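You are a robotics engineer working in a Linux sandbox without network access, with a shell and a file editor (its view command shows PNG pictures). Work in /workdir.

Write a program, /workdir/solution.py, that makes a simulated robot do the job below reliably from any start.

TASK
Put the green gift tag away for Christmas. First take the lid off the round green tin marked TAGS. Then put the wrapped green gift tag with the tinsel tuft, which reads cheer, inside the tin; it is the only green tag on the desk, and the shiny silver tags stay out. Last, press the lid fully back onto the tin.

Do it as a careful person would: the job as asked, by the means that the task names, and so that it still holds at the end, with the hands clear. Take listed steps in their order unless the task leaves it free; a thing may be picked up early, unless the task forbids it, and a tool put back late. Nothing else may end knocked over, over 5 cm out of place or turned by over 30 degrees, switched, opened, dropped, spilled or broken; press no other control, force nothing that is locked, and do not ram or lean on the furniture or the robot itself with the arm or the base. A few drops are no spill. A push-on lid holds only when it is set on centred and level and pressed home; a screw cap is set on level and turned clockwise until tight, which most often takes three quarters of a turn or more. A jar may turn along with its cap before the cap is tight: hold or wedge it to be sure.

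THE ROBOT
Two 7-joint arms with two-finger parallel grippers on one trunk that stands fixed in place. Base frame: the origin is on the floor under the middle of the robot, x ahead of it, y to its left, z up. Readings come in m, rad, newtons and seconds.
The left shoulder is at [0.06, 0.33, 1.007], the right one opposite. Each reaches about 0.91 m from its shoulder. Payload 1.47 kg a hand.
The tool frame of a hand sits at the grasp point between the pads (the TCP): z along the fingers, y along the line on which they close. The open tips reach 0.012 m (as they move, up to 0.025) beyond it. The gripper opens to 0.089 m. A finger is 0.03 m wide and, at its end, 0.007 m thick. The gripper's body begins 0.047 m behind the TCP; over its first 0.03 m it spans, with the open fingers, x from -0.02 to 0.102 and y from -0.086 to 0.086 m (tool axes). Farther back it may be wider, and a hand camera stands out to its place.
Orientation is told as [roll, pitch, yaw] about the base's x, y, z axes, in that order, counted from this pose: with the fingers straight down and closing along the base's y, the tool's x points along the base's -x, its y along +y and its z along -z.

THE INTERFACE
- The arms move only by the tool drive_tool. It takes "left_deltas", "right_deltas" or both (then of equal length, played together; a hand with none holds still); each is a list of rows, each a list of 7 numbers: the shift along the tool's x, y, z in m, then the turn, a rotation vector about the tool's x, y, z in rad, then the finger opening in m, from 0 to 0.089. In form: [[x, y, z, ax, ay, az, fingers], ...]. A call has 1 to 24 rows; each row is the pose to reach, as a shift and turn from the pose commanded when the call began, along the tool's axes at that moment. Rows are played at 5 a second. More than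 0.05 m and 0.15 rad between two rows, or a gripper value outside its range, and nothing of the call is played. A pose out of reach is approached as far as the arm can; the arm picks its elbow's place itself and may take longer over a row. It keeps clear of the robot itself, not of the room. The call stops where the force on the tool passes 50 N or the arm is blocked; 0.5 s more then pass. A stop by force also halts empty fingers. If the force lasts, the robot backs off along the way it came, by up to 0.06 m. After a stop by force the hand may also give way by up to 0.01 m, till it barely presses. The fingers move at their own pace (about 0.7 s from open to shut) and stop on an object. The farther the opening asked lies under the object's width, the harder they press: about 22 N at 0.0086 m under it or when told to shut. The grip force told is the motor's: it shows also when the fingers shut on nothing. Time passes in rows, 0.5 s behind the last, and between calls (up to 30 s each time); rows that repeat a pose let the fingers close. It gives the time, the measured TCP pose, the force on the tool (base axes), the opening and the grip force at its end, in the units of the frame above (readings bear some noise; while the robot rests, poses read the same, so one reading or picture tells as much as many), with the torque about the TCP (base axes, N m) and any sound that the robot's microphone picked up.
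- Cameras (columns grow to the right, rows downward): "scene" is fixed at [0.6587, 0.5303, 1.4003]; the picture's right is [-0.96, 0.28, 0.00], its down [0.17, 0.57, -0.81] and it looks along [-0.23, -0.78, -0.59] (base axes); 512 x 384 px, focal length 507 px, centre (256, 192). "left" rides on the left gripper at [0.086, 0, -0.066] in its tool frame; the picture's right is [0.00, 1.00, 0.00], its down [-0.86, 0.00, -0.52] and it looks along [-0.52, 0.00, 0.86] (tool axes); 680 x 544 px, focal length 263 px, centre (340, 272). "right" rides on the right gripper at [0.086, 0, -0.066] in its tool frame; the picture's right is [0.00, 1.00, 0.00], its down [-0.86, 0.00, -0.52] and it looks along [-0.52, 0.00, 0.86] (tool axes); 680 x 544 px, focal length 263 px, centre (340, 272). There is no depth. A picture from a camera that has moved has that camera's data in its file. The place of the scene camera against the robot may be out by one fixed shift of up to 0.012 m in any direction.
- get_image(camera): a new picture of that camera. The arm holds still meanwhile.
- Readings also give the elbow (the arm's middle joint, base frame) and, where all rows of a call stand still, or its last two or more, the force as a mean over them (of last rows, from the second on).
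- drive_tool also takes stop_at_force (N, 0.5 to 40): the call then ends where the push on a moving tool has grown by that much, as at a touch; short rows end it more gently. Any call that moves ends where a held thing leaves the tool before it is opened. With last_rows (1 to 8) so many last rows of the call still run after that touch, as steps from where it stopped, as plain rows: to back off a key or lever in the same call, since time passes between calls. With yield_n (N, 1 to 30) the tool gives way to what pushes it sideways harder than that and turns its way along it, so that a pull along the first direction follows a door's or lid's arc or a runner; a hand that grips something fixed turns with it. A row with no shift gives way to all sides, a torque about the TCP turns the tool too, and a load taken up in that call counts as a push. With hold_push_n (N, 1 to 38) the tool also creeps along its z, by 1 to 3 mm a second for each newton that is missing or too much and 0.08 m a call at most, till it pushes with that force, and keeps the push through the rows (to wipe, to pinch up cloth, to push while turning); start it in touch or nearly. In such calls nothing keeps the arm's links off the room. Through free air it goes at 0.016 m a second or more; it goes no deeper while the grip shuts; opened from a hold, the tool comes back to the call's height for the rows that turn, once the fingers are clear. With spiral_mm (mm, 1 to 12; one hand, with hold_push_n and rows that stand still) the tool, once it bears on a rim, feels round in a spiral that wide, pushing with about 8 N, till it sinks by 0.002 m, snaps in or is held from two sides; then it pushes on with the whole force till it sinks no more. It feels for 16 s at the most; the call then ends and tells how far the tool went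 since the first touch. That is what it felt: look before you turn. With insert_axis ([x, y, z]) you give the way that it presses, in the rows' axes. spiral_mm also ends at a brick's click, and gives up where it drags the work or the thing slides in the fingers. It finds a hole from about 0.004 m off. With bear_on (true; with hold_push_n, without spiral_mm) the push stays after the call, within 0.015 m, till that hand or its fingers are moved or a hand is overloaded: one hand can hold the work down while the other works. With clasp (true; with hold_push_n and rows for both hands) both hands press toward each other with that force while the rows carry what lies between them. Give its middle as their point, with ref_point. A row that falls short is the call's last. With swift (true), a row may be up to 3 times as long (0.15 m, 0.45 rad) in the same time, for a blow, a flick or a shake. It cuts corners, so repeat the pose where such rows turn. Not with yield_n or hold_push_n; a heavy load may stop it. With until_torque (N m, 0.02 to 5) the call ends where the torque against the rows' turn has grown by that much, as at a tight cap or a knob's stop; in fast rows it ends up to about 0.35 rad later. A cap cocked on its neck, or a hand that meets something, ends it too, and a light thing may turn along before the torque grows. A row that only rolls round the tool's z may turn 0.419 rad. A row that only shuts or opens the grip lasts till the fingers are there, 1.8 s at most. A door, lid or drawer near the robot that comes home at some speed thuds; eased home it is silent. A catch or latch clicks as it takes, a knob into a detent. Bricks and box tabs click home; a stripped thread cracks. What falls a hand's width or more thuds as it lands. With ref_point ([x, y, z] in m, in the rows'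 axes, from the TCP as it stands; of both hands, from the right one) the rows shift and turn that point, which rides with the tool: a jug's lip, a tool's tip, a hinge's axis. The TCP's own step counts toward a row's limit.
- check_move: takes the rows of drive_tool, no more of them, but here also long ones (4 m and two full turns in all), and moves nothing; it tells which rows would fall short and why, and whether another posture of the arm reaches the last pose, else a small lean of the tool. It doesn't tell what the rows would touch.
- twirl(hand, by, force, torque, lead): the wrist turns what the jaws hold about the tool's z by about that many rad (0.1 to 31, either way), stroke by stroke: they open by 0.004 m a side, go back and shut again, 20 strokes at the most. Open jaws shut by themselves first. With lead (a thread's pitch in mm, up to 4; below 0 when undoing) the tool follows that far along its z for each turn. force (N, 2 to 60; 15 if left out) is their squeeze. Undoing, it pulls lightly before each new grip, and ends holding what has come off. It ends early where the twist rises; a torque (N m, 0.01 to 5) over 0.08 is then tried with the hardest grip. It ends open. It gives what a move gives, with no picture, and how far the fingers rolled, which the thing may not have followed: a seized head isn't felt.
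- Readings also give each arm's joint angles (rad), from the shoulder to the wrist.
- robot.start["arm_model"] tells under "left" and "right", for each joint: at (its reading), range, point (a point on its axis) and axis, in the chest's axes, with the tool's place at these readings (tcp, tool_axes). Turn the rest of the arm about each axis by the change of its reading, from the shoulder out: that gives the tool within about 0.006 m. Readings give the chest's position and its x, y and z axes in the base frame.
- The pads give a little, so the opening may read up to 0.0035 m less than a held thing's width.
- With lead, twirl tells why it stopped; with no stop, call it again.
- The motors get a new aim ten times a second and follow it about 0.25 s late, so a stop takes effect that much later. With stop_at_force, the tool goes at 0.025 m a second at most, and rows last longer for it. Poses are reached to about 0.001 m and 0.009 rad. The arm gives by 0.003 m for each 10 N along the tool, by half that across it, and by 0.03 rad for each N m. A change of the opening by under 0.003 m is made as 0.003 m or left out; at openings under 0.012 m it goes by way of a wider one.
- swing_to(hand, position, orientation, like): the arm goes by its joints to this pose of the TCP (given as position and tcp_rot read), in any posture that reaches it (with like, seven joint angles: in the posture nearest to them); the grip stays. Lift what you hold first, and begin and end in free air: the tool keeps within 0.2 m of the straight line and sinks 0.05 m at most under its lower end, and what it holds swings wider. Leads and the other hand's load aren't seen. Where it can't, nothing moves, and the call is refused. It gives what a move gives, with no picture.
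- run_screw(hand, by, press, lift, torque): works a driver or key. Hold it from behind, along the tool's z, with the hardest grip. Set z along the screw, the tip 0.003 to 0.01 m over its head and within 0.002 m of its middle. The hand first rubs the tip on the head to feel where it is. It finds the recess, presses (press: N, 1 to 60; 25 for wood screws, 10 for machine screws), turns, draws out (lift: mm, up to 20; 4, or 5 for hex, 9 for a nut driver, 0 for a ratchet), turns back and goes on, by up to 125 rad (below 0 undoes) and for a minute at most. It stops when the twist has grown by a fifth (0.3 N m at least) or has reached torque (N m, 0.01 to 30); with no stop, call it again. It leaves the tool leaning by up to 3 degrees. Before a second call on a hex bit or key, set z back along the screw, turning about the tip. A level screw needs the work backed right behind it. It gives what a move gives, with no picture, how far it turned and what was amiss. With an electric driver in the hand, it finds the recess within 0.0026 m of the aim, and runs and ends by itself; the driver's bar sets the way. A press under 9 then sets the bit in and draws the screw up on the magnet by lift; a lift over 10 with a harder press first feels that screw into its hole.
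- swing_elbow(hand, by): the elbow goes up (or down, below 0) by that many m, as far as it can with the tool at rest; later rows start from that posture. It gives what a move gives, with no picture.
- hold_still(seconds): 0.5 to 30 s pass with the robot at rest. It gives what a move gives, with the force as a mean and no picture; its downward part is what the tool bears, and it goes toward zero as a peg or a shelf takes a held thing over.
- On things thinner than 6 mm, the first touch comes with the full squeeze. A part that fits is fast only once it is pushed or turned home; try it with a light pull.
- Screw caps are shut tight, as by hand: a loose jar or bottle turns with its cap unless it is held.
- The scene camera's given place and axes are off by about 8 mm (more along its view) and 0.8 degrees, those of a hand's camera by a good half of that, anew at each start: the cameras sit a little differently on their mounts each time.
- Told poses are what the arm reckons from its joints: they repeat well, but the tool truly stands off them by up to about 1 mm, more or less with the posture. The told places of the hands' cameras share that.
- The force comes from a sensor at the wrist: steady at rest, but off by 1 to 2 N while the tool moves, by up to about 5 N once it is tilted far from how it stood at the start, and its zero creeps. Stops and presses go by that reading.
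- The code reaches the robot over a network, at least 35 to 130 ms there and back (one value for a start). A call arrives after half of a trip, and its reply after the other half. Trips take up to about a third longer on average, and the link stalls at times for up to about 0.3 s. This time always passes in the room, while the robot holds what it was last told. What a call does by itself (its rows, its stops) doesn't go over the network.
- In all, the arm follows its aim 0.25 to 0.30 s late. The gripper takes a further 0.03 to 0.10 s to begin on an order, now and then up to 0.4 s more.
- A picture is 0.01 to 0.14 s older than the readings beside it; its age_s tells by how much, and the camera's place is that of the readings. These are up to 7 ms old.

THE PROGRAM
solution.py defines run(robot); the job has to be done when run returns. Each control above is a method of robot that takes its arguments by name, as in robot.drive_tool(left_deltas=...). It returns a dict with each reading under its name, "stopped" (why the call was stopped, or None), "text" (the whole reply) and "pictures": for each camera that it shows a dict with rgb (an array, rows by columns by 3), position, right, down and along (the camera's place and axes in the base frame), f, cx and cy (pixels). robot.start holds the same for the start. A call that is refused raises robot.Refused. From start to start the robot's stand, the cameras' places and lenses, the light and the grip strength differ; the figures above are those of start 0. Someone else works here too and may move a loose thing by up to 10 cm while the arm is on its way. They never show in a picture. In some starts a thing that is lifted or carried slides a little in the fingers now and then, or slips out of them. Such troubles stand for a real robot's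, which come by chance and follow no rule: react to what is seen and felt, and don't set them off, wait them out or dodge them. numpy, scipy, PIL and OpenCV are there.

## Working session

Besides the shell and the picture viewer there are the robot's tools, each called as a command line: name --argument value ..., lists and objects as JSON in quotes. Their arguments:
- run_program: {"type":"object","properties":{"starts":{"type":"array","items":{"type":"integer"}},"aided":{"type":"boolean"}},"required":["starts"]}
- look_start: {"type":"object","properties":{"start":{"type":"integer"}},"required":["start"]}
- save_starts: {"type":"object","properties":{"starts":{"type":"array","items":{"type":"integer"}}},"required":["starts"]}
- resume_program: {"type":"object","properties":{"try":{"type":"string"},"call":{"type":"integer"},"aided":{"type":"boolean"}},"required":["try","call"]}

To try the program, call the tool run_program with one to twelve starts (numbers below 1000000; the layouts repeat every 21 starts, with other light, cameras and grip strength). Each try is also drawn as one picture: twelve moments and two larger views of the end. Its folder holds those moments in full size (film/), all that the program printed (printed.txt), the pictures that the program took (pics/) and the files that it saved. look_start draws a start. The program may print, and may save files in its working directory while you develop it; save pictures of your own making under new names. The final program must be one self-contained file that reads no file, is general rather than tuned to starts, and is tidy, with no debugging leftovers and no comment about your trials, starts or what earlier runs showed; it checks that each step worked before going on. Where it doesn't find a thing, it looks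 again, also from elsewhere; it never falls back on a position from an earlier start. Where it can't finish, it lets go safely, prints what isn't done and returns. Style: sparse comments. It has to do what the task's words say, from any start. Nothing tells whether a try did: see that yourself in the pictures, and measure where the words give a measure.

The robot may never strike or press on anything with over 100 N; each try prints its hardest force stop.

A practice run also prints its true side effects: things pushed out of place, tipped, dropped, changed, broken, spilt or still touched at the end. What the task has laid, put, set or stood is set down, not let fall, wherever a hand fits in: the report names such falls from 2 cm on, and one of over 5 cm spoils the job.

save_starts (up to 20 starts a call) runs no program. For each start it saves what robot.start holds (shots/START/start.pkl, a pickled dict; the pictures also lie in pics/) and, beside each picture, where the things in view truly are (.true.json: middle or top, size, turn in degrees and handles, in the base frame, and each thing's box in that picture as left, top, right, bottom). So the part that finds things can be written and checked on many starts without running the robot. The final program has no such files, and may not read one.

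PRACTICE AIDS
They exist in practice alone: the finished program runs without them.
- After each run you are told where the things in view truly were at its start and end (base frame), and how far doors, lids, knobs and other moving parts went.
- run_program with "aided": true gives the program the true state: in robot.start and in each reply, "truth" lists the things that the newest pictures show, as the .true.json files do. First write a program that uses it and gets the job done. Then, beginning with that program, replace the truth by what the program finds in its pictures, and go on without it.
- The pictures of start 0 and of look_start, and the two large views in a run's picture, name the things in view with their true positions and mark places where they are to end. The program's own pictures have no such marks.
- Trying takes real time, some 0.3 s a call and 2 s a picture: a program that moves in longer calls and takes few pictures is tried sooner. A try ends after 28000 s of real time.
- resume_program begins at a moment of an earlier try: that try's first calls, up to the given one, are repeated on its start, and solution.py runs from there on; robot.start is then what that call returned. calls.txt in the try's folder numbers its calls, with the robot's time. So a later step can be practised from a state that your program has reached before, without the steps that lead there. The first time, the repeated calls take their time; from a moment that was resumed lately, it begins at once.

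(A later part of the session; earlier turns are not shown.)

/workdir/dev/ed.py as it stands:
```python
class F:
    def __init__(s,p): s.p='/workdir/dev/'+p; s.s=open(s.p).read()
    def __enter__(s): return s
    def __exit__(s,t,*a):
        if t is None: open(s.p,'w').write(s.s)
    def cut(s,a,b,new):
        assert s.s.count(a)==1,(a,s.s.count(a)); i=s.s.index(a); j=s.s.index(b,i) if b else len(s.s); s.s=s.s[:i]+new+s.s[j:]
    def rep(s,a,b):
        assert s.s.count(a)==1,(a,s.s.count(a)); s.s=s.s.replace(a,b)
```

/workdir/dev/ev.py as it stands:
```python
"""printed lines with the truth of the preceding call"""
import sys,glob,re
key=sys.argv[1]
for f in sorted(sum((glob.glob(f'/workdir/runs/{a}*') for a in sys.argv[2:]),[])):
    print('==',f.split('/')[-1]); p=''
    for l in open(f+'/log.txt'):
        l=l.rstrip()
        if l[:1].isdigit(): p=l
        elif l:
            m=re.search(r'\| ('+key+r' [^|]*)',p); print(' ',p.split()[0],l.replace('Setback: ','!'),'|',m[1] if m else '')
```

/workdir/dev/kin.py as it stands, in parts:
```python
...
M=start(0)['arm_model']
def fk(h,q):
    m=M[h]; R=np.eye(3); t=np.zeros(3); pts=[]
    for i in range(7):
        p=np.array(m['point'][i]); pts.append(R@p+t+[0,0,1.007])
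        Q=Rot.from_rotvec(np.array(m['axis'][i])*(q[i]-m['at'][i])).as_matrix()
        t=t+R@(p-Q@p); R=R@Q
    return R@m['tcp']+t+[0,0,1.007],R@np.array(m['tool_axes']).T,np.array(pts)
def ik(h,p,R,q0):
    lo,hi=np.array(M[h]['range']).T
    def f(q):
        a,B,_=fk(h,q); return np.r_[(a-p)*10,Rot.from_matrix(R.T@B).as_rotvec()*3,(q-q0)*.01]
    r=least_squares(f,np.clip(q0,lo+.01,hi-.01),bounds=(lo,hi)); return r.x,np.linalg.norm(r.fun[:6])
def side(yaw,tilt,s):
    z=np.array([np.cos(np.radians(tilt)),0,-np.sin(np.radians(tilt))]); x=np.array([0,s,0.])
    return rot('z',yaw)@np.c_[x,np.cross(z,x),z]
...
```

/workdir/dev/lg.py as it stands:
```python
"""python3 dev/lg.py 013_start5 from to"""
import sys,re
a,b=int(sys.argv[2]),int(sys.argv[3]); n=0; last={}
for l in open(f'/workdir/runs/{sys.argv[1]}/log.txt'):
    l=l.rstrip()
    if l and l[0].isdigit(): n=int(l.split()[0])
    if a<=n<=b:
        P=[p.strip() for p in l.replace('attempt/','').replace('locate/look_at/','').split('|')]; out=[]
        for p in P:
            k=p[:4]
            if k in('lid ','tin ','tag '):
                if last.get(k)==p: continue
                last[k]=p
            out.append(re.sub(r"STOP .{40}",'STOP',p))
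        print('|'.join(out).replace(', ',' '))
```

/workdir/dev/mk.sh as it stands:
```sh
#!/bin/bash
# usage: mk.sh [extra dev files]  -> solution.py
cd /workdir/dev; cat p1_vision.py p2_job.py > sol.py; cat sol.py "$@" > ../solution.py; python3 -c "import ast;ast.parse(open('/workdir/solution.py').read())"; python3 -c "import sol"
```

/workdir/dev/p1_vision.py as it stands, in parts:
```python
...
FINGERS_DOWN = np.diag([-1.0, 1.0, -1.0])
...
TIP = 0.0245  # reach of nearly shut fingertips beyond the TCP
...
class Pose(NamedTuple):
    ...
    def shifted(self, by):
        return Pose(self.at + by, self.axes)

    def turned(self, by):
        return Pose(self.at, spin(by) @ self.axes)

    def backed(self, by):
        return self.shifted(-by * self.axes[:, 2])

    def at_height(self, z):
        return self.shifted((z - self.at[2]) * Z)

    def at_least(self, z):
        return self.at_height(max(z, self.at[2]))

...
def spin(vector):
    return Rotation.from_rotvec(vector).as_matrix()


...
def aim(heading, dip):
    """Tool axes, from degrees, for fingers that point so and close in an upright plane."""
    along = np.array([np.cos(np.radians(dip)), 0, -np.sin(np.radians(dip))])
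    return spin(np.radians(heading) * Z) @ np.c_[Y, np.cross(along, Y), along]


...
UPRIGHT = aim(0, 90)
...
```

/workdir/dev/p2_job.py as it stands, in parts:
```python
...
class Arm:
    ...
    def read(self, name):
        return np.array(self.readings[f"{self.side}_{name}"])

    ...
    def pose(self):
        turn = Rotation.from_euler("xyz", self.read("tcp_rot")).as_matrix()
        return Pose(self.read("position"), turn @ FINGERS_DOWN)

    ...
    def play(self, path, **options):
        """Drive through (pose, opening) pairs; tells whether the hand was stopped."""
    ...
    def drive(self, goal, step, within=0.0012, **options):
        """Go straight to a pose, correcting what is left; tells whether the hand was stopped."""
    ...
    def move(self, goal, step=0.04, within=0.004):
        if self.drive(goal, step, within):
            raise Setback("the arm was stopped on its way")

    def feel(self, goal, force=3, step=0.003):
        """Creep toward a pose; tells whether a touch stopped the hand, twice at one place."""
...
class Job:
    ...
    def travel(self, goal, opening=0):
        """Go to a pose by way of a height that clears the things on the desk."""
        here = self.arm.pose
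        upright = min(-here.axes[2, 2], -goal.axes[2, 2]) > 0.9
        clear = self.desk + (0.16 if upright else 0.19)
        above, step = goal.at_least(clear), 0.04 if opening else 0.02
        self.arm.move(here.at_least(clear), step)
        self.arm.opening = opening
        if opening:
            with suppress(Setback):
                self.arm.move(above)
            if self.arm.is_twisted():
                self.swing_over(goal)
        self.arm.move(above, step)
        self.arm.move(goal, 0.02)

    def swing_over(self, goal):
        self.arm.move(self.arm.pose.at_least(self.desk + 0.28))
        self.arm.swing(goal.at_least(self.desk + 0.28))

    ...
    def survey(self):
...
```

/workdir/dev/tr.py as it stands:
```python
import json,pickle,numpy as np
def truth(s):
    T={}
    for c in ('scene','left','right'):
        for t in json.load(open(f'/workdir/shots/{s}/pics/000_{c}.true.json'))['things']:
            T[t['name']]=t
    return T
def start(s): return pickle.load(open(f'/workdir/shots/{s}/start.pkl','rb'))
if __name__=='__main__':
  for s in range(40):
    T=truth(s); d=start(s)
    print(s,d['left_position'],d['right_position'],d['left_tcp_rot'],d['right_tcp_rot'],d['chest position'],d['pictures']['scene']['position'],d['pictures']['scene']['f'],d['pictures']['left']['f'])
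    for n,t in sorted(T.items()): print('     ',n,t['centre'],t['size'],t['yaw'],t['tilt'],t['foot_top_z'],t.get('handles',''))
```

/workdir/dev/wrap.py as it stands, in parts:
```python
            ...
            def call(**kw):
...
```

run_program --starts '[0,1,2,3,4,5]' --aided true

```text
start 0: the program ran to its end; ended at 581 s after 363 calls; force stops 0; side effects: none; picture: runs/018_start0/film.png
truly, at the start (base frame, m): tag tin middle [0.62, -0.15, 0.801], turned -90.0 degrees; gift tag middle [0.6, 0.09, 0.833], turned -90.0 degrees; jar lid middle [0.6, 0.09, 0.822], turned -90.0 degrees; pearl beads jar middle [0.6, 0.09, 0.792], turned -90.0 degrees; lid middle [0.62, -0.15, 0.847], turned -90.0 degrees
truly, at the end (base frame, m): tag tin middle [0.62, -0.15, 0.801], turned -90.0 degrees; gift tag middle [0.418, -0.016, 0.764], turned 66.0 degrees; lid middle [0.58, -0.401, 0.776], turned -90.0 degrees; jar lid middle [0.6, 0.09, 0.822], turned -90.0 degrees; pearl beads jar middle [0.6, 0.09, 0.792], turned -90.0 degrees
truly, parts that move: cover of the winter card turns from 0 (shut) to 170 (open) degrees: -0 at the start, -0 to -0 on the way, -0 at the end
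Not done: put the green tag into the tin, press the lid back on.

start 1: the program ran to its end; ended at 440 s after 292 calls; force stops 0; side effects: none; picture: runs/018_start1/film.png
truly, at the start (base frame, m): tag tin middle [0.57, -0.05, 0.801], turned -90.0 degrees; gift tag middle [0.55, 0.19, 0.833], turned -90.0 degrees; lid middle [0.57, -0.05, 0.847], turned -90.0 degrees; jar lid middle [0.55, 0.19, 0.822], turned -90.0 degrees; pearl beads jar middle [0.55, 0.19, 0.792], turned -90.0 degrees
truly, at the end (base frame, m): tag tin middle [0.57, -0.053, 0.801], turned -89.0 degrees; gift tag middle [0.36, -0.039, 0.764], turned -120.0 degrees; lid middle [0.53, -0.299, 0.776], turned -90.0 degrees; jar lid middle [0.55, 0.19, 0.822], turned -90.0 degrees; pearl beads jar middle [0.55, 0.19, 0.792], turned -90.0 degrees
truly, parts that move: cover of the winter card turns from 0 (shut) to 170 (open) degrees: -0 at the start, -0 to -0 on the way, -0 at the end
Not done: put the green tag into the tin, press the lid back on.

start 2: the program ran to its end; ended at 386 s after 211 calls; force stops 0; side effects: tag cheer was dropped, not set down; gift tag was let fall 8 cm into its place; picture: runs/018_start2/film.png
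truly, at the start (base frame, m): tag tin middle [0.62, -0.1, 0.801], turned -90.0 degrees; gift tag middle [0.6, 0.14, 0.833], turned -90.0 degrees; lid middle [0.62, -0.1, 0.847], turned -90.0 degrees; pearl beads jar middle [0.6, 0.14, 0.792], turned -90.0 degrees
truly, at the end (base frame, m): tag tin middle [0.62, -0.1, 0.801], turned -90.0 degrees; gift tag middle [0.567, 0.106, 0.8], turned -108.0 degrees; lid middle [0.58, -0.351, 0.776], turned -90.0 degrees
truly, parts that move: cover of the winter card turns from 0 (shut) to 170 (open) degrees: -0 at the start, -0 to -0 on the way, -0 at the end
Not done: put the green tag into the tin, press the lid back on.

start 3: the program ran to its end; ended at 665 s after 410 calls; force stops 0; side effects: none; picture: runs/018_start3/film.png
truly, at the start (base frame, m): tag tin middle [0.62, -0.15, 0.801], turned -90.0 degrees; gift tag middle [0.6, 0.09, 0.833], turned -90.0 degrees; lid middle [0.62, -0.15, 0.847], turned -90.0 degrees; pearl beads jar middle [0.6, 0.09, 0.792], turned -90.0 degrees
truly, at the end (base frame, m): tag tin middle [0.619, -0.15, 0.801], turned -90.0 degrees; gift tag middle [0.417, 0.045, 0.764], turned 67.0 degrees; lid middle [0.58, -0.401, 0.776], turned -90.0 degrees
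truly, parts that move: cover of the winter card turns from 0 (shut) to 170 (open) degrees: -0 at the start, -0 to -0 on the way, -0 at the end
Not done: put the green tag into the tin, press the lid back on.

start 4: the program ran to its end; ended at 432 s after 276 calls; force stops 0; side effects: none; picture: runs/018_start4/film.png
truly, at the start (base frame, m): tag tin middle [0.57, -0.05, 0.801], turned -90.0 degrees; gift tag middle [0.55, 0.19, 0.833], turned -90.0 degrees; pearl beads jar middle [0.55, 0.19, 0.792], turned -90.0 degrees; lid middle [0.57, -0.05, 0.847], turned -90.0 degrees; paper sheet middle [0.731, 0.305, 0.761], its own corners [[0.71, 0.432, 0.759], [0.607, 0.338, 0.759], [0.752, 0.178, 0.762], [0.855, 0.272, 0.762]], 100% lying open; paper sheet middle [0.734, 0.31, 0.761], its own corners [[0.71, 0.436, 0.759], [0.609, 0.34, 0.759], [0.757, 0.183, 0.762], [0.859, 0.279, 0.762]], 100% lying open
truly, at the end (base frame, m): tag tin middle [0.57, -0.05, 0.801], turned -90.0 degrees; gift tag middle [0.367, 0.168, 0.764], turned 65.0 degrees; jar lid middle [0.55, 0.191, 0.822], turned -90.0 degrees; pearl beads jar middle [0.55, 0.191, 0.792], turned -90.0 degrees
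truly, parts that move: cover of the winter card turns from 0 (shut) to 170 (open) degrees: -0 at the start, -0 to -0 on the way, -0 at the end
Not done: put the green tag into the tin, press the lid back on.

start 5: the program ran to its end; ended at 118 s after 87 calls; force stops 0; side effects: tag cheer was dropped, not set down; gift tag was let fall 11 cm into its place; picture: runs/018_start5/film.png
truly, at the start (base frame, m): tag tin middle [0.62, -0.1, 0.801], turned -90.0 degrees; gift tag middle [0.6, 0.14, 0.833], turned -90.0 degrees; lid middle [0.62, -0.1, 0.847], turned -90.0 degrees; pearl beads jar middle [0.6, 0.14, 0.792], turned -90.0 degrees
truly, at the end (base frame, m): tag tin middle [0.619, -0.101, 0.801], turned -90.0 degrees; gift tag middle [0.608, -0.078, 0.768], turned -146.0 degrees; lid middle [0.619, -0.101, 0.848], turned -91.0 degrees
truly, parts that move: cover of the winter card turns from 0 (shut) to 170 (open) degrees: -0 at the start, -0 to -0 on the way, -0 at the end
Done.
```

```bash
cd /workdir/dev && python3 ev.py tag 018 | cut -c1-130 | awk '/^==/{n=0} {if(n++<13)print}'
```

```text
== 018_start0
  33 tag [0.5968 0.0865 0.8299] [-0. -0.  0.] 1.0 yaw 0 | tag 600 90 833 y-90 t0
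  39 INJECT drop at 0.30 | tag 600 91 885 y-90 t3
  40 !the fingers are empty. | tag 546 17 764 y32 t180
  56 tag [0.547  0.0225 0.7704] [ 0.  0. -0.] -1.0 yaw -58 | tag 546 17 764 y32 t180
  64 edge [ 0.3896 -0.0192  0.7581] | tag 546 17 764 y32 t180
  79 tag [0.5239 0.0202 0.7702] [ 0.  0. -0.] -1.0 yaw -54 | tag 523 14 764 y36 t180
  94 tag [0.5075 0.0195 0.7703] [ 0.  0. -0.] -1.0 yaw -50 | tag 507 14 764 y40 t180
  109 tag [0.491  0.0176 0.7703] [ 0.  0. -0.] -1.0 yaw -45 | tag 491 12 764 y45 t180
  120 tag [0.4815 0.017  0.7705] [ 0.  0. -0.] -1.0 yaw -41 | tag 482 11 764 y49 t180
  131 tag [0.4281 0.0056 0.771 ] [ 0.  0. -0.] -1.0 yaw -23 | tag 431 0 764 y67 t180
  131 !the tag doesn't slide to the desk's edge. | tag 431 0 764 y67 t180
  141 tag [0.4283 0.0061 0.7713] [ 0.  0. -0.] -1.0 yaw -23 | tag 431 0 764 y67 t180
== 018_start1
  33 tag [0.5452 0.187  0.8297] [-0. -0.  0.] 1.0 yaw -0 | tag 550 190 833 y-90 t0
  39 INJECT drop at 0.20 | tag 550 189 886 y-90 t3
  40 !the fingers are empty. | tag 521 124 764 y-123 t0
  58 tag [0.5142 0.1241 0.7607] [-0.  0.  0.] 1.0 yaw -33 | tag 521 124 764 y-123 t0
  66 edge [0.3374 0.0827 0.7582] | tag 521 124 764 y-123 t0
  83 tag [0.4842 0.1035 0.7614] [-0.  0.  0.] 1.0 yaw -33 | tag 490 104 764 y-123 t0
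  98 tag [0.4243 0.0625 0.761 ] [-0.  0.  0.] 1.0 yaw -32 | tag 430 63 764 y-122 t0
  109 tag [ 0.3953 -0.0023  0.7611] [-0.  0.  0.] 1.0 yaw -32 | tag 401 -2 764 y-121 t0
  120 tag [ 0.3624 -0.0095  0.761 ] [ 0.  0. -0.] 1.0 yaw -31 | tag 368 -9 764 y-121 t0
  131 tag [ 0.3553 -0.0114  0.7604] [-0.  0.  0.] 1.0 yaw -31 | tag 362 -10 764 y-121 t0
  131 !the tag doesn't slide to the desk's edge. | tag 362 -10 764 y-121 t0
  141 tag [ 0.3564 -0.0105  0.7614] [ 0.  0. -0.] 1.0 yaw -31 | tag 362 -10 764 y-121 t0
== 018_start2
  33 tag [0.5955 0.1362 0.8299] [ 0.  0. -0.] 1.0 yaw -0 | tag 600 140 833 y-90 t0
  39 INJECT drop at 0.17 | tag 601 138 885 y-90 t3
  40 !the fingers are empty. | tag 567 106 800 y-108 t75
  67 !the green tag is not in sight. | tag 567 106 800 y-108 t75
  91 !the green tag is not in sight. | tag 567 106 800 y-108 t75
  115 !the green tag is not in sight. | tag 567 106 800 y-108 t75
  138 !the green tag is not in sight. | tag 567 106 800 y-108 t75
  161 !the green tag is not in sight. | tag 567 106 800 y-108 t75
  184 !the green tag is not in sight. | tag 567 106 800 y-108 t75
  207 !the green tag is not in sight. | tag 567 106 800 y-108 t75
  209 Not done: put the green tag into the tin, press the lid back on. | tag 567 106 800 y-108 t75
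== 018_start3
  33 tag [0.5961 0.0871 0.8301] [-0.  0.  0.] 1.0 yaw -0 | tag 600 90 833 y-90 t0
  39 INJECT drop at 0.11 | tag 600 90 886 y-90 t3
  40 !the fingers are empty. | tag 577 -10 764 y95 t180
  56 tag [ 0.5735 -0.006   0.7707] [-0.  0. -0.] -1.0 yaw 5 | tag 577 -10 764 y95 t180
  64 edge [ 0.3885 -0.0485  0.7586] | tag 577 -10 764 y95 t180
  75 tag [0.4777 0.0471 0.7703] [ 0.  0. -0.] -1.0 yaw -24 | tag 480 42 764 y67 t180
  86 tag [0.4408 0.0639 0.7706] [ 0.  0. -0.] -1.0 yaw -23 | tag 443 59 764 y68 t180
  97 tag [0.4361 0.067  0.7708] [ 0.  0. -0.] -1.0 yaw -23 | tag 439 61 764 y67 t180
  108 tag [0.4267 0.069  0.7711] [ 0.  0. -0.] -1.0 yaw -24 | tag 430 63 764 y67 t180
  119 tag [0.4237 0.0707 0.7713] [ 0.  0. -0.] -1.0 yaw -24 | tag 426 65 764 y66 t180
  119 !the tag doesn't slide to the desk's edge. | tag 426 65 764 y66 t180
  129 tag [0.4238 0.0707 0.7717] [ 0.  0. -0.] -1.0 yaw -24 | tag 426 65 764 y66 t180
== 018_start4
  33 tag [0.5451 0.1846 0.8284] [-0.  0.  0.] 1.0 yaw -0 | tag 550 190 833 y-90 t0
  39 INJECT drop at 0.09 | tag 551 189 885 y-90 t3
  40 !the fingers are empty. | tag 545 90 764 y100 t180
  58 tag [0.5398 0.0921 0.7704] [-0.  0. -0.] -1.0 yaw 9 | tag 545 90 764 y100 t180
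  66 edge [0.3371 0.0507 0.7578] | tag 545 90 764 y100 t180
  77 tag [0.4219 0.1505 0.7697] [-0.  0. -0.] -1.0 yaw -31 | tag 425 147 764 y59 t180
  88 tag [0.3687 0.1727 0.7711] [ 0.  0. -0.] -1.0 yaw -24 | tag 372 169 764 y66 t180
  99 tag [0.3635 0.1721 0.7713] [ 0.  0. -0.] -1.0 yaw -25 | tag 367 168 764 y65 t180
  102 !a place is out of reach. | tag 367 168 764 y65 t180
  116 tag [0.3633 0.1723 0.7717] [ 0.  0. -0.] -1.0 yaw -25 | tag 367 168 764 y65 t180
  124 edge [0.3364 0.1306 0.7578] | tag 367 168 764 y65 t180
  130 !a place is out of reach. | tag 367 168 764 y65 t180
== 018_start5
  33 tag [0.5959 0.1347 0.8291] [-0.  0.  0.] 1.0 yaw -0 | tag 600 140 833 y-90 t0
  39 INJECT drop at 0.58 | tag 600 140 884 y-89 t3
  40 !the fingers are empty. | tag 609 -77 768 y-146 t0
  85 Done. | tag 608 -78 768 y-146 t0
```

```bash
cd /workdir/dev && python3 lg.py 018_start0 64 92 | sed 's/store_tag\/lift_tag\/slide_tag_to_edge\///' | grep drag_tag | cut -c1-170; echo; python3 lg.py 018_start4 66 104 | sed 's/store_tag\/lift_tag\/slide_tag_to_edge\///' | grep -v locate_tag | cut -c1-170; grep -o 'STOP .\{40\}' ../runs/018_start0/log.txt | sort | uniq -c | sort -rn | head -5; python3 ev.py tag 018 | grep '!' | sed 's/^ *[0-9]* //; s/|.*//' | sort | uniq -c
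```

```text
65 98s drag_tag/travel/move|389.2 -18.0 917.7|0 0 -90|w88.7 F[0.6 0.3 0.2]|q 1.0 0.0 -0.2 2.2 -0.0 0.9 -0.8
66 100s drag_tag/travel/move|543.1 23.2 918.5|-0 8 -110|w39.7 F[0.1 0.5 0.6]|q 0.9 0.4 -0.3 1.7 0.3 1.0 -0.8
67 101s drag_tag/travel/move|543.3 23.4 834.9|0 9 -110|w39.7 F[0.1 0.2 0.5]|q 0.9 0.5 -0.3 1.8 0.3 0.7 -0.8
68 105s drag_tag/feel|543.4 23.2 796.0|-0 9 -110|w39.7 F[0.1 0.1 1.7] STOP|q 0.8 0.6 -0.2 1.8 0.4 0.7 -0.9
69 106s drag_tag/feel|543.6 23.3 796.0|-0 9 -110|w39.7 F[0.1 0.0 0.8] STOP|q 0.8 0.6 -0.2 1.8 0.4 0.7 -0.9
70 112s drag_tag|449.1 1.5 785.3|0 9 -77|w39.7 F[1.4 0.6 3.0]|q 0.8 0.4 -0.1 2.1 0.3 0.6 -1.4|tag 522 14 766 y36 t168
71 112s drag_tag|448.0 0.8 813.5|-0 9 -77|w39.7 F[0.1 0.1 0.0]|q 0.8 0.3 -0.1 2.1 0.3 0.7 -1.4|tag 523 14 764 y36 t180
80 124s drag_tag/travel/move|522.7 0.5 918.6|0 -0 -90|w88.7 F[0.0 -0.2 -0.2]|q 0.8 0.4 -0.2 1.7 0.1 1.1 -1.0|tag 523 14 764 y36 t180
81 125s drag_tag/travel/move|520.6 21.3 918.7|-0 9 -110|w40.0 F[-0.1 0.4 0.4]|q 0.8 0.3 -0.2 1.8 0.2 0.9 -0.7
82 126s drag_tag/travel/move|519.2 20.7 833.7|-0 9 -110|w40.0 F[-0.2 0.2 0.2]|q 0.8 0.4 -0.1 1.9 0.2 0.7 -0.8
83 130s drag_tag/feel|519.5 20.1 795.8|0 9 -110|w40.0 F[-0.1 0.2 1.2] STOP|q 0.8 0.5 -0.1 1.9 0.2 0.6 -0.8
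84 131s drag_tag/feel|519.7 20.2 795.8|0 9 -110|w40.0 F[-0.2 -0.1 0.8] STOP|q 0.8 0.5 -0.1 1.9 0.2 0.6 -0.8|tag 523 15 764 y36 t180
85 136s drag_tag|447.8 -0.2 787.8|0 8 -81|w40.0 F[0.1 0.1 0.6]|q 0.7 0.4 0.0 2.2 0.2 0.6 -1.2|tag 506 13 766 y40 t165
86 138s drag_tag|448.9 -0.4 818.3|0 8 -81|w40.0 F[0.0 -0.1 0.2]|q 0.7 0.3 0.0 2.1 0.2 0.6 -1.2|tag 507 14 764 y40 t180

66 94s view right|339.6 51.7 887.7|-0 -0 -90|w88.9 F[0.0 -0.2 0.1]|q 1.2 0.1 -0.2 2.1 0.0 0.9 -0.7|lid 531 -301 776 y-90 t0|tin 570 -50 801 y-90 t0|tag 545 90 764 y100 t1
edge [0.3371 0.0507 0.7578]
67 95s drag_tag/travel/move|339.2 51.5 917.9|-0 -0 -90|w88.9 F[-0.2 -0.4 0.0]|q 1.2 0.1 -0.2 2.1 0.0 1.0 -0.6
68 97s drag_tag/travel/move|536.7 87.7 918.8|0 9 -70|w39.6 F[-0.1 -0.3 -0.1]|q 0.9 0.6 -0.3 1.4 0.3 1.1 -1.4
69 99s drag_tag/travel/move|536.7 88.3 834.6|0 9 -70|w39.6 F[0.1 -0.2 0.0]|q 0.9 0.7 -0.2 1.5 0.4 1.0 -1.4
70 103s drag_tag/feel|535.9 88.8 795.0|0 9 -70|w39.6 F[0.1 0.0 0.8] STOP|q 0.9 0.7 -0.2 1.5 0.4 0.9 -1.5|tag 546 91 764 y100 t179
71 104s drag_tag/feel|536.0 87.8 795.0|0 9 -70|w39.6 F[-0.4 -0.6 0.8] STOP|q 0.9 0.7 -0.2 1.5 0.4 0.9 -1.5|tag 546 90 765 y99 t173
72 109s drag_tag|397.2 169.3 794.9|0 8 -104|w40.0 F[1.0 -0.4 2.8]|q 1.3 0.6 -0.3 1.8 0.4 0.7 -0.6|tag 425 147 764 y59 t179
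73 110s drag_tag|397.5 168.5 823.7|0 8 -104|w39.6 F[0.0 -0.3 -0.1]|q 1.3 0.5 -0.3 1.8 0.3 0.7 -0.6|tag 425 147 764 y59 t180
tag [0.4219 0.1505 0.7697] [-0.  0. -0.] -1.0 yaw -31
78 116s drag_tag/travel/move|402.1 153.0 916.6|0 0 -90|w88.9 F[-0.2 -0.1 -0.2]|q 1.3 0.5 -0.4 1.6 0.2 1.1 -0.7|tag 425 147 764 y59 t180
79 118s drag_tag/travel/move|414.5 150.8 918.6|-0 9 -130|w40.0 F[-0.5 -0.1 -0.2]|q 1.3 0.4 -0.5 1.8 0.2 0.9 -0.1
80 120s drag_tag/travel/move|415.7 149.4 833.0|-0 8 -130|w40.0 F[-0.3 -0.2 0.3]|q 1.3 0.5 -0.4 1.8 0.3 0.7 -0.2
81 123s drag_tag/feel|415.7 150.2 794.2|0 8 -130|w40.0 F[-0.2 -0.5 0.8] STOP|q 1.3 0.6 -0.4 1.8 0.4 0.6 -0.2|tag 425 147 765 y60 t171
82 124s drag_tag/feel|415.7 150.2 794.2|0 8 -130|w40.0 F[-0.4 -0.5 0.7] STOP|q 1.3 0.6 -0.4 1.8 0.4 0.6 -0.2|tag 425 148 765 y60 t171
83 130s drag_tag|356.8 170.3 793.4|0 9 -124|w40.0 F[1.3 -0.5 3.4]|q 1.4 0.5 -0.4 1.9 0.3 0.6 -0.1|tag 372 168 765 y66 t171
84 131s drag_tag|355.0 170.0 820.0|0 9 -124|w40.0 F[-0.3 -0.2 -0.2]|q 1.4 0.5 -0.4 1.9 0.3 0.6 -0.1|tag 372 169 764 y66 t180
tag [0.3687 0.1727 0.7711] [ 0.  0. -0.] -1.0 yaw -24
89 137s drag_tag/travel/move|360.9 150.1 918.5|0 0 -90|w88.9 F[0.0 -0.2 0.3]|q 1.3 0.4 -0.4 1.7 0.1 1.1 -0.7|tag 372 169 764 y66 t180
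90 138s drag_tag/travel/move|364.7 171.1 917.5|0 8 -90|w40.0 F[-0.3 -0.4 0.2]|q 1.3 0.4 -0.3 1.8 0.2 0.9 -0.7
91 140s drag_tag/travel/move|364.4 171.4 835.4|0 9 -90|w40.0 F[-0.3 -0.2 0.3]|q 1.2 0.5 -0.3 1.9 0.3 0.7 -0.8
92 144s drag_tag/feel|362.8 171.5 795.1|0 9 -90|w40.0 F[-0.2 -0.2 0.6] STOP|q 1.3 0.5 -0.3 1.9 0.4 0.6 -0.8
93 145s drag_tag/feel|362.9 171.6 795.2|0 9 -90|w40.0 F[-0.2 -0.2 0.4] STOP|q 1.3 0.5 -0.3 1.9 0.4 0.6 -0.8|tag 373 170 764 y66 t180
94 150s drag_tag|357.8 170.4 794.8|0 9 -90|w40.3 F[1.3 -0.2 4.4]|q 1.3 0.5 -0.3 1.9 0.4 0.6 -0.8|tag 368 169 764 y65 t178
95 151s drag_tag|356.1 169.1 822.2|0 9 -90|w40.0 F[-0.4 -0.1 0.1]|q 1.3 0.5 -0.3 1.9 0.3 0.7 -0.8|tag 367 168 764 y65 t180
tag [0.3635 0.1721 0.7713] [ 0.  0. -0.] -1.0 yaw -25
100 157s store_tag/lift_tag/travel/move|361.0 148.9 947.3|0 -0 -90|w88.6 F[-0.2 -0.1 -0.3]|q 1.3 0.4 -0.4 1.7 0.1 1.2 -0.6|tag 367 168 764 y65 t180
101 162s store_tag/lift_tag/travel/move|281.1 101.6 948.6|87 0 -25|w30.2 F[0.4 -1.0 0.6]|q 2.0 0.8 -0.9 2.7 0.0 -1.6 -0.9
102 165s store_tag/lift_tag/travel/move|281.5 101.1 860.2|87 0 -25|w30.2 F[0.2 -1.2 0.6]  SHORT|q 0.2 1.2 0.8 2.6 -0.4 -1.6 -2.5
Setback: a place is out of reach.
103 168s let_go/feel|264.8 64.7 862.1|87 0 -25|w30.2 F[0.3 -1.1 0.4]|q 0.0 1.4 0.9 2.7 -0.5 -1.6 -2.7
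104 169s locate_lid/travel/move|264.1 64.5 948.1|87 0 -25|w30.2 F[0.1 -1.1 0.7]|q -0.1 1.2 1.2 2.9 -0.2 -1.6 -2.7
     36 STOP row's line, as far along as the tool got
     10 !a place is out of reach. 
      6 !the fingers are empty. 
      7 !the green tag is not in sight. 
      3 !the lid is not in sight. 
      7 !the open tin is not in sight. 
      8 !the tag doesn't slide to the desk's edge. 
```

```bash
cd /workdir/dev && python3 - <<'E'
from kin import *
np.set_printoptions(precision=2,suppress=True,linewidth=200)
print(np.array(M['right']['range']).T)
q=np.array([1.3,.4,-.4,1.7,.1,1.2,-.6]); p,R,pts=fk('right',q); print(p); print(pts)
def go(P,R,q):
    p0,R0,_=fk('right',q); w=Rot.from_matrix(R0.T@R).as_rotvec()
    for u in np.linspace(0,1,12): q,e=ik('right',p0+(np.array(P)-p0)*u,R0@Rot.from_rotvec(w*u).as_matrix(),q)
    return q,e
for x in (.31,.36):
  for y in (0,.1,.2):
    for h in (65,75,85):
        qq,e=go([x,y,.765],side(h,3,1),q); pts=fk('right',qq)[2]
        print(x,y,h,qq,round(e,3),'elb',pts[3],'wr',pts[5],pts[6])
E
grep -B2 'out of reach' ../runs/018_start[013]/log.txt | grep SHORT | cut -d'|' -f2,3,5 | head
```

```text
[[-3.05 -2.02 -3.05 -0.05 -3.05 -1.66 -3.05]
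 [ 3.05  2.06  3.05  3.16  3.05  3.11  3.05]]
[0.38 0.1  0.91]
[[ 0.06 -0.33  1.01]
 [ 0.06 -0.33  1.01]
 [ 0.09 -0.22  1.28]
 [ 0.12 -0.18  1.26]
 [ 0.34  0.08  1.16]
 [ 0.34  0.08  1.16]
 [ 0.38  0.12  1.06]]
0.31 0 65 [ 1.89  1.05 -0.62  2.81 -2.79  1.91  2.27] 0.0 elb [ 0.   -0.06  1.11] wr [ 0.16 -0.2   0.84] [ 0.25 -0.14  0.77]
0.31 0 75 [-1.36  2.06  0.73  2.33 -3.05 -0.1  -1.02] 0.086 elb [ 0.15 -0.56  0.84] wr [ 0.29 -0.26  0.72] [ 0.27 -0.15  0.78]
0.31 0 85 [ 0.31  1.25  0.06  2.35 -1.15 -1.66 -2.01] 0.0 elb [ 0.34 -0.24  1.05] wr [ 0.26 -0.25  0.71] [ 0.3  -0.15  0.77]
0.31 0.1 65 [ 1.57  0.77 -0.44  2.6  -3.05  1.66  1.88] 0.0 elb [ 0.08 -0.09  1.19] wr [ 0.19 -0.11  0.85] [ 0.25 -0.04  0.77]
0.31 0.1 75 [ 2.07  2.06 -1.01  2.27  0.67 -1.66 -0.07] 0.014 elb [-0.02 -0.09  0.84] wr [ 0.32 -0.16  0.77] [ 0.27 -0.04  0.77]
0.31 0.1 85 [ 0.63  1.23  0.06  2.18 -0.83 -1.66 -1.81] 0.0 elb [ 0.3  -0.15  1.05] wr [ 0.27 -0.15  0.7 ] [ 0.3  -0.05  0.77]
0.31 0.2 65 [ 2.01  1.69 -0.89  2.08  0.53 -1.38 -0.51] 0.0 elb [-0.02 -0.05  0.94] wr [ 0.27 -0.05  0.74] [0.25 0.06 0.77]
0.31 0.2 75 [ 1.66  1.5  -0.71  1.97  0.18 -1.64 -0.83] 0.0 elb [ 0.07 -0.03  0.99] wr [ 0.3  -0.05  0.72] [0.27 0.06 0.77]
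0.31 0.2 85 [ 1.16  1.3  -0.29  1.88 -0.4  -1.66 -1.33] 0.0 elb [ 0.19 -0.06  1.04] wr [ 0.31 -0.05  0.7 ] [0.3  0.05 0.77]
0.36 0 65 [-1.38  2.06  0.82  2.34 -3.05  0.02 -0.94] 0.326 elb [ 0.14 -0.56  0.84] wr [ 0.31 -0.27  0.74] [ 0.31 -0.15  0.79]
0.36 0 75 [ 0.26  1.25  0.11  2.32 -1.   -1.66 -1.98] 0.0 elb [ 0.34 -0.25  1.05] wr [ 0.27 -0.23  0.71] [ 0.32 -0.14  0.77]
0.36 0 85 [ 0.34  1.23 -0.03  2.19 -1.16 -1.66 -1.82] 0.0 elb [ 0.34 -0.23  1.05] wr [ 0.32 -0.25  0.7 ] [ 0.35 -0.15  0.77]
0.36 0.1 65 [ 2.05  1.21 -0.83  2.49 -2.79  1.55  2.42] 0.0 elb [-0.04 -0.06  1.08] wr [ 0.21 -0.1   0.83] [ 0.3  -0.04  0.77]
0.36 0.1 75 [ 0.62  1.24  0.07  2.13 -0.66 -1.66 -1.76] 0.0 elb [ 0.3  -0.16  1.05] wr [ 0.28 -0.14  0.7 ] [ 0.32 -0.04  0.77]
0.36 0.1 85 [ 0.68  1.25 -0.08  2.02 -0.84 -1.66 -1.61] 0.0 elb [ 0.29 -0.15  1.05] wr [ 0.33 -0.15  0.7 ] [ 0.35 -0.05  0.77]
0.36 0.2 65 [ 1.75  1.6  -0.83  1.95  0.38 -1.46 -0.66] 0.0 elb [ 0.05 -0.04  0.96] wr [ 0.31 -0.05  0.73] [0.3  0.06 0.77]
0.36 0.2 75 [ 1.43  1.45 -0.62  1.84 -0.01 -1.63 -0.95] 0.0 elb [ 0.13 -0.04  1.  ] wr [ 0.34 -0.05  0.72] [0.32 0.06 0.77]
0.36 0.2 85 [ 1.09  1.35 -0.36  1.74 -0.46 -1.62 -1.23] 0.0 elb [ 0.21 -0.08  1.02] wr [ 0.36 -0.05  0.71] [0.35 0.05 0.77]
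 471.3 -66.6 908.4 | 65 12 -60 | q -2.5 0.1 3.0 2.6 3.1 0.5 1.8 
 293.5 -87.5 947.9 | 65 9 -44 | q 1.2 -1.1 -1.0 3.1 -2.6 0.2 0.4 
 293.5 -87.5 947.8 | 65 9 -44 | q 1.2 -1.1 -1.0 3.1 -2.6 0.2 0.4 
 334.1 -22.3 815.1 | 87 0 -24 | q -0.1 1.2 0.4 2.7 -0.9 -1.6 -2.3 
```

```bash
cd /workdir/dev && cat > t_drag.py <<'E'
def _run(robot):
    job = Job(robot); arm = job.arm; job.desk = .7585
    def tag():
        r = arm.call('get_image', camera='right'); t = r['truth']; t = t.get('things', t) if isinstance(t, dict) else t
        t = [x for x in t if x['name'] == 'gift tag' and x['centre'][0] < .72][0]
        return np.array(t['centre']), t['yaw'], t['tilt']
    c, y, t = tag()
    for lean, push, w, shift, turn in [(0, 9, .04, [-.08, 0, 0], 0), (0, 9, .04, [0, .1, 0], .7), (.15, 9, .04, [0, -.1, 0], -.7), (0, 5, .04, [0, .1, 0], .7), (0, 9, .02, [0, -.1, 0], -.7), (0, 9, .055, [0, .1, 0], .7)]:
        hand = Pose(np.array([c[0], c[1], .77]), aim(0, 90) @ spin(lean * Y)).backed(TIP)
        job.travel(hand.shifted(.02 * Z), w)
        arm.feel(hand.shifted(-.03 * Z))
        path = [(arm.pose.shifted(p * np.array(shift)).turned(p * turn * Z), w) for p in np.linspace(-.2, 1, 24).clip(0)]
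        arm.play(path, hold_push_n=push)
        F = arm.read('ft_force'); z = arm.pose.at[2]
        arm.drive(arm.pose.shifted(0.08 * Z), 0.02, within=0.015)
        c2, y2, t2 = tag()
        print('drag', lean, push, w, shift, round(np.degrees(turn)), '->', (c2 - c).round(3), round(y2 - y), t2, F, z)
        c, y = c2, y2
E
./mk.sh wrap.py t_drag.py; sed -n 64,68p ../runs/018_start0/calls.txt | cut -c1-100;  sed -n 66,70p ../runs/018_start1/calls.txt | cut -c1-100
```

```text
64 96.0 s drive_tool
65 97.0 s drive_tool
66 97.1 s get_image
67 98.1 s drive_tool
68 99.6 s drive_tool
66 91.3 s drive_tool
67 92.3 s drive_tool
68 92.4 s get_image
69 93.3 s drive_tool
70 94.9 s drive_tool
```

resume_program --try "018_start0" --call 58 --aided true

```text
start 0: the program ran to its end; ended at 181 s after 50 calls; force stops 0; side effects: none; picture: runs/019_start0/film.png
truly, at the start (base frame, m): tag tin middle [0.62, -0.15, 0.801], turned -90.0 degrees; gift tag middle [0.6, 0.09, 0.833], turned -90.0 degrees; jar lid middle [0.6, 0.09, 0.822], turned -90.0 degrees; pearl beads jar middle [0.6, 0.09, 0.792], turned -90.0 degrees; lid middle [0.62, -0.15, 0.847], turned -90.0 degrees
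truly, at the end (base frame, m): tag tin middle [0.62, -0.15, 0.801], turned -90.0 degrees; gift tag middle [0.499, 0.181, 0.764], turned 105.0 degrees; jar lid middle [0.6, 0.09, 0.822], turned -90.0 degrees; pearl beads jar middle [0.6, 0.09, 0.792], turned -90.0 degrees; paper sheet middle [0.781, 0.205, 0.761], its own corners [[0.76, 0.332, 0.759], [0.657, 0.238, 0.759], [0.802, 0.078, 0.762], [0.905, 0.172, 0.762]], 100% lying open; paper sheet middle [0.784, 0.21, 0.761], its own corners [[0.76, 0.336, 0.759], [0.659, 0.24, 0.759], [0.807, 0.083, 0.762], [0.909, 0.179, 0.762]], 100% lying open; gift tag middle [0.896, 0.085, 0.771], turned -76.0 degrees
truly, parts that move: cover of the winter card turns from 0 (shut) to 170 (open) degrees: -0 at the start, -0 to -0 on the way, -0 at the end
```

resume_program --try "018_start1" --call 60 --aided true

```text
start 1: the program crashed; ended at 142 s after 33 calls; force stops 0; side effects: none; picture: runs/020_start1/film.png
truly, at the start (base frame, m): tag tin middle [0.57, -0.05, 0.801], turned -90.0 degrees; gift tag middle [0.55, 0.19, 0.833], turned -90.0 degrees; lid middle [0.57, -0.05, 0.847], turned -90.0 degrees; jar lid middle [0.55, 0.19, 0.822], turned -90.0 degrees; pearl beads jar middle [0.55, 0.19, 0.792], turned -90.0 degrees
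truly, at the end (base frame, m): tag tin middle [0.57, -0.05, 0.801], turned -90.0 degrees; gift tag middle [0.466, 0.251, 0.764], turned -92.0 degrees; pearl beads jar middle [0.552, 0.191, 0.792], turned -92.0 degrees; jar lid middle [0.552, 0.191, 0.822], turned -92.0 degrees; paper sheet middle [0.731, 0.305, 0.761], its own corners [[0.71, 0.432, 0.759], [0.607, 0.338, 0.759], [0.752, 0.178, 0.762], [0.855, 0.272, 0.762]], 100% lying open; paper sheet middle [0.734, 0.31, 0.761], its own corners [[0.71, 0.436, 0.759], [0.609, 0.34, 0.759], [0.757, 0.183, 0.762], [0.859, 0.279, 0.762]], 100% lying open; gift tag middle [0.846, 0.185, 0.771], turned -76.0 degrees; cover of the winter card middle [0.798, 0.03, 0.763], turned to -0.0 degrees (shut 0.0, open 170.0); craft mat middle [0.85, 0.05, 0.76], turned -90.0 degrees
truly, parts that move: cover of the winter card turns from 0 (shut) to 170 (open) degrees: -0 at the start, -0 to -0 on the way, -0 at the end
Traceback (most recent call last):
  File "solution.py", line 887, in run
    try: _run(Proxy())
         ~~~~^^^^^^^^^
  File "solution.py", line 905, in _run
    arm.drive(arm.pose.shifted(0.08 * Z), 0.02, within=0.015)
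    ~~~~~~~~~^^^^^^^^^^^^^^^^^^^^^^^^^^^^^^^^^^^^^^^^^^^^^^^^
  File "solution.py", line 484, in drive
    raise Setback("a place is out of reach")
<run_path>.Setback: a place is out of reach
```

```bash
cd /workdir/runs; ls | tail -3; grep -h '^drag' 019*/log.txt 020*/log.txt
```

```text
018_start5
019_start0
020_start1
drag 0 9 0.04 [-0.08, 0, 0] 0 -> [-0.067  0.001  0.   ] -1 180 [ 3.8 -0.3  9. ] 0.7931
drag 0 9 0.04 [0, 0.1, 0] 40 -> [0.006 0.052 0.   ] 25 180 [-0.2  0.   6.8] 0.7929
drag 0.15 9 0.04 [0, -0.1, 0] -40 -> [0.003 0.    0.   ] -3 180 [ 1.4  6.1 10.8] 0.7851
drag 0 5 0.04 [0, 0.1, 0] 40 -> [0.004 0.086 0.   ] 36 180 [ 0.5 -0.7  4.2] 0.7937
drag 0 9 0.02 [0, -0.1, 0] -40 -> [ 0.002 -0.019  0.   ] -10 180 [1.  3.8 6.4] 0.7845
drag 0 9 0.055 [0, 0.1, 0] 40 -> [0.005 0.044 0.   ] 26 180 [-0.5 -0.2  5.1] 0.787
drag 0 9 0.04 [-0.08, 0, 0] 0 -> [-0.072  0.001  0.   ] 0 0 [ 4.2 -1.2  9.6] 0.7909
drag 0 9 0.04 [0, 0.1, 0] 40 -> [0.009 0.084 0.   ] 18 0 [ 2.1 -0.3  5.4] 0.7879
drag 0.15 9 0.04 [0, -0.1, 0] -40 -> [ 0.005 -0.016  0.   ] -2 0 [ 1.   4.9 10.8] 0.785
```

```bash
cd /workdir/dev && cat > t_reach.py <<'E'
def _run(robot):
    job = Job(robot); arm = job.arm; job.survey()
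    x = .345 if job.tin.at[0] > .6 else .295
    for like in ([1.7, .9, -.5, 2.5, -2.8, 1.6, 2.1], None):
      for y in (.05, .15):
        for h in (50, 65):
            grip = Pose(np.array([x, y, .764]), aim(h, 3)); out = []
            try:
                job.swing_over(Pose(np.array([x + .05, y, .9]), UPRIGHT))
                pre = grip.backed(.05)
                if like:
                    g = pre.at_height(.95)
                    arm.call('swing_to', hand='right', position=g.at.tolist(), orientation=Rotation.from_matrix(g.axes @ FINGERS_DOWN).as_euler('xyz').tolist(), like=like)
                else: arm.move(pre.at_height(.95))
                out.append(arm.read('joint angles').round(1))
                arm.move(pre, .02); arm.move(grip, .01); out.append(arm.read('joint angles').round(1))
                arm.move(grip.at_height(.9), .02)
                arm.move(Pose(job.tin.at + [0, .04, .15], aim(-25, 57)), .02); out.append(arm.read('joint angles').round(1))
            except Setback as e:
                out.append(str(e)[:90]); out.append(arm.read('joint angles').round(1)); out.append(arm.pose.at.round(2))
            print('reach', bool(like), x, y, h, *out)
E
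./mk.sh wrap.py t_reach.py
```

```text
(no output)
```

run_program --starts '[0,1]' --aided true

```text
start 0: the program ran to its end; ended at 50 s after 29 calls; force stops 0; side effects: none; picture: runs/021_start0/film.png
truly, at the start (base frame, m): tag tin middle [0.62, -0.15, 0.801], turned -90.0 degrees; gift tag middle [0.6, 0.09, 0.833], turned -90.0 degrees; jar lid middle [0.6, 0.09, 0.822], turned -90.0 degrees; pearl beads jar middle [0.6, 0.09, 0.792], turned -90.0 degrees; lid middle [0.62, -0.15, 0.847], turned -90.0 degrees
truly, at the end (base frame, m): tag tin middle [0.62, -0.15, 0.801], turned -90.0 degrees; gift tag middle [0.6, 0.09, 0.833], turned -90.0 degrees; jar lid middle [0.6, 0.09, 0.822], turned -90.0 degrees; pearl beads jar middle [0.6, 0.09, 0.792], turned -90.0 degrees; lid middle [0.62, -0.15, 0.847], turned -90.0 degrees
truly, parts that move: cover of the winter card turns from 0 (shut) to 170 (open) degrees: -0 at the start, -0 to -0 on the way, -0 at the end

start 1: the program ran to its end; ended at 63 s after 40 calls; force stops 0; side effects: none; picture: runs/021_start1/film.png
truly, at the start (base frame, m): tag tin middle [0.57, -0.05, 0.801], turned -90.0 degrees; gift tag middle [0.55, 0.19, 0.833], turned -90.0 degrees; lid middle [0.57, -0.05, 0.847], turned -90.0 degrees; jar lid middle [0.55, 0.19, 0.822], turned -90.0 degrees; pearl beads jar middle [0.55, 0.19, 0.792], turned -90.0 degrees
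truly, at the end (base frame, m): tag tin middle [0.57, -0.05, 0.801], turned -90.0 degrees; gift tag middle [0.55, 0.19, 0.833], turned -90.0 degrees; pearl beads jar middle [0.55, 0.19, 0.792], turned -90.0 degrees; lid middle [0.57, -0.05, 0.847], turned -90.0 degrees
truly, parts that move: cover of the winter card turns from 0 (shut) to 170 (open) degrees: -0 at the start, -0 to -0 on the way, -0 at the end
```

```bash
cd /workdir/runs; grep -h '^reach' 021*/log.txt | sed 's/  */ /g'
```

```text
reach True 0.345 0.05 50 [ 0.7 -0.4 0.4 3. -3. 1. 1.6] [ 1.6 0.8 -0.4 2.6 -2.8 1.6 1.9] [ 1.3 0.3 -0.8 1.9 -0.4 0.7 -0.4]
reach True 0.345 0.05 65 [ 2.8 1.4 -1.4 3. -3.1 1.4 2.9] a place is out of reach [ 2.2 1.3 -0.7 2.8 -2.5 1.7 2.6] [0.32 0.01 0.78]
reach True 0.345 0.15 50 a place is out of reach [ 2.8 1.5 -1.5 3. -3.1 1.4 3.1] [0.32 0.01 0.97]
reach True 0.345 0.15 65 a place is out of reach [ 2.8 1.5 -1.5 3. -3.1 1.4 3.1] [0.32 0.01 0.97]
reach False 0.345 0.05 50 a place is out of reach [ 2.8 1.5 -1.5 3. -3.1 1.4 3.1] [0.32 0.01 0.97]
reach False 0.345 0.05 65 a place is out of reach [ 2.8 1.5 -1.5 3. -3.1 1.4 3.1] [0.32 0.01 0.98]
reach False 0.345 0.15 50 a place is out of reach [ 2.8 1.5 -1.5 3. -3.1 1.4 3.1] [0.32 0.01 0.98]
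reach False 0.345 0.15 65 a place is out of reach [ 2.8 1.5 -1.5 3. -3.1 1.4 3.1] [0.32 0.01 0.98]
reach True 0.295 0.05 50 [ 1.2 -0.5 0. 3.1 -2.8 1. 1.4] a place is out of reach [ 1.3 0.6 0.1 2.9 -2.7 1.8 1.7] [0.26 0.01 0.79]
reach True 0.295 0.05 65 swing_to was refused: it found no way there; nothing moved [ 0.9 -0. 0.1 1.8 0. 1.3 -0.6] [0.34 0.05 1.04]
reach True 0.295 0.15 50 [ 1.4 -0.1 -0.1 2.8 -2.6 1.1 1.3] a place is out of reach [ 1.3 0.6 0.1 2.6 -2.6 1.6 1.6] [0.26 0.11 0.79]
reach True 0.295 0.15 65 [-0.2 -0.9 1.6 2.8 -3.1 1. 2.5] a place is out of reach [-0.4 -1.6 2.2 2.6 -2.5 1. 2.8] [0.27 0.11 0.79]
reach False 0.295 0.05 50 a place is out of reach [-0.2 -1.5 1.7 2.8 -3.1 0.9 3.1] [0.27 0.1 0.97]
reach False 0.295 0.05 65 a place is out of reach [-0.2 -1.5 1.7 2.8 -3.1 0.9 3.1] [0.27 0.1 0.97]
reach False 0.295 0.15 50 a place is out of reach [-0.2 -1.5 1.7 2.8 -3.1 0.9 3.1] [0.27 0.1 0.97]
reach False 0.295 0.15 65 a place is out of reach [-0.2 -1.5 1.6 2.8 -3.1 0.9 3.1] [0.27 0.1 0.98]
```

```bash
cd /workdir/dev && python3 - <<'E'
from ed import F
with F('p2_job.py') as f:
    f.rep('''        self.arm.move(self.arm.pose.at_least(self.desk + 0.28))
        self.arm.swing''','''        with suppress(Setback):
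            self.arm.move(self.arm.pose.at_least(self.desk + 0.28))
        self.arm.swing''')
E
cat > t_reach.py <<'E'
def _run(robot):
    job = Job(robot); arm = job.arm; job.survey()
    x = .345 if job.tin.at[0] > .6 else .295
    for dip in (25, 35):
      for y in (.0, .1, .2):
        for h in (50, 65):
            grip = Pose(np.array([x, y, .764]), aim(h, dip)); out = []
            try:
                job.swing_over(Pose(np.array([x + .05, y, .9]), UPRIGHT))
                pre = grip.shifted(-.04 * aim(h, 0)[:, 2])
                arm.move(pre.at_height(.95))
                out.append(arm.read('joint angles').round(1))
                arm.move(pre, .02); arm.move(grip, .01); out.append(arm.read('joint angles').round(1))
                arm.move(grip.at_height(.92), .02)
                arm.move(Pose(job.tin.at + [0, .04, .15], aim(-25, 57)), .02); out.append(arm.read('joint angles').round(1))
            except Setback as e:
                out.append(str(e)[:90]); out.append(arm.read('joint angles').round(1)); out.append(arm.pose.at.round(2))
            print('reach', dip, x, y, h, *out)
E
./mk.sh wrap.py t_reach.py
```

```text
(no output)
```

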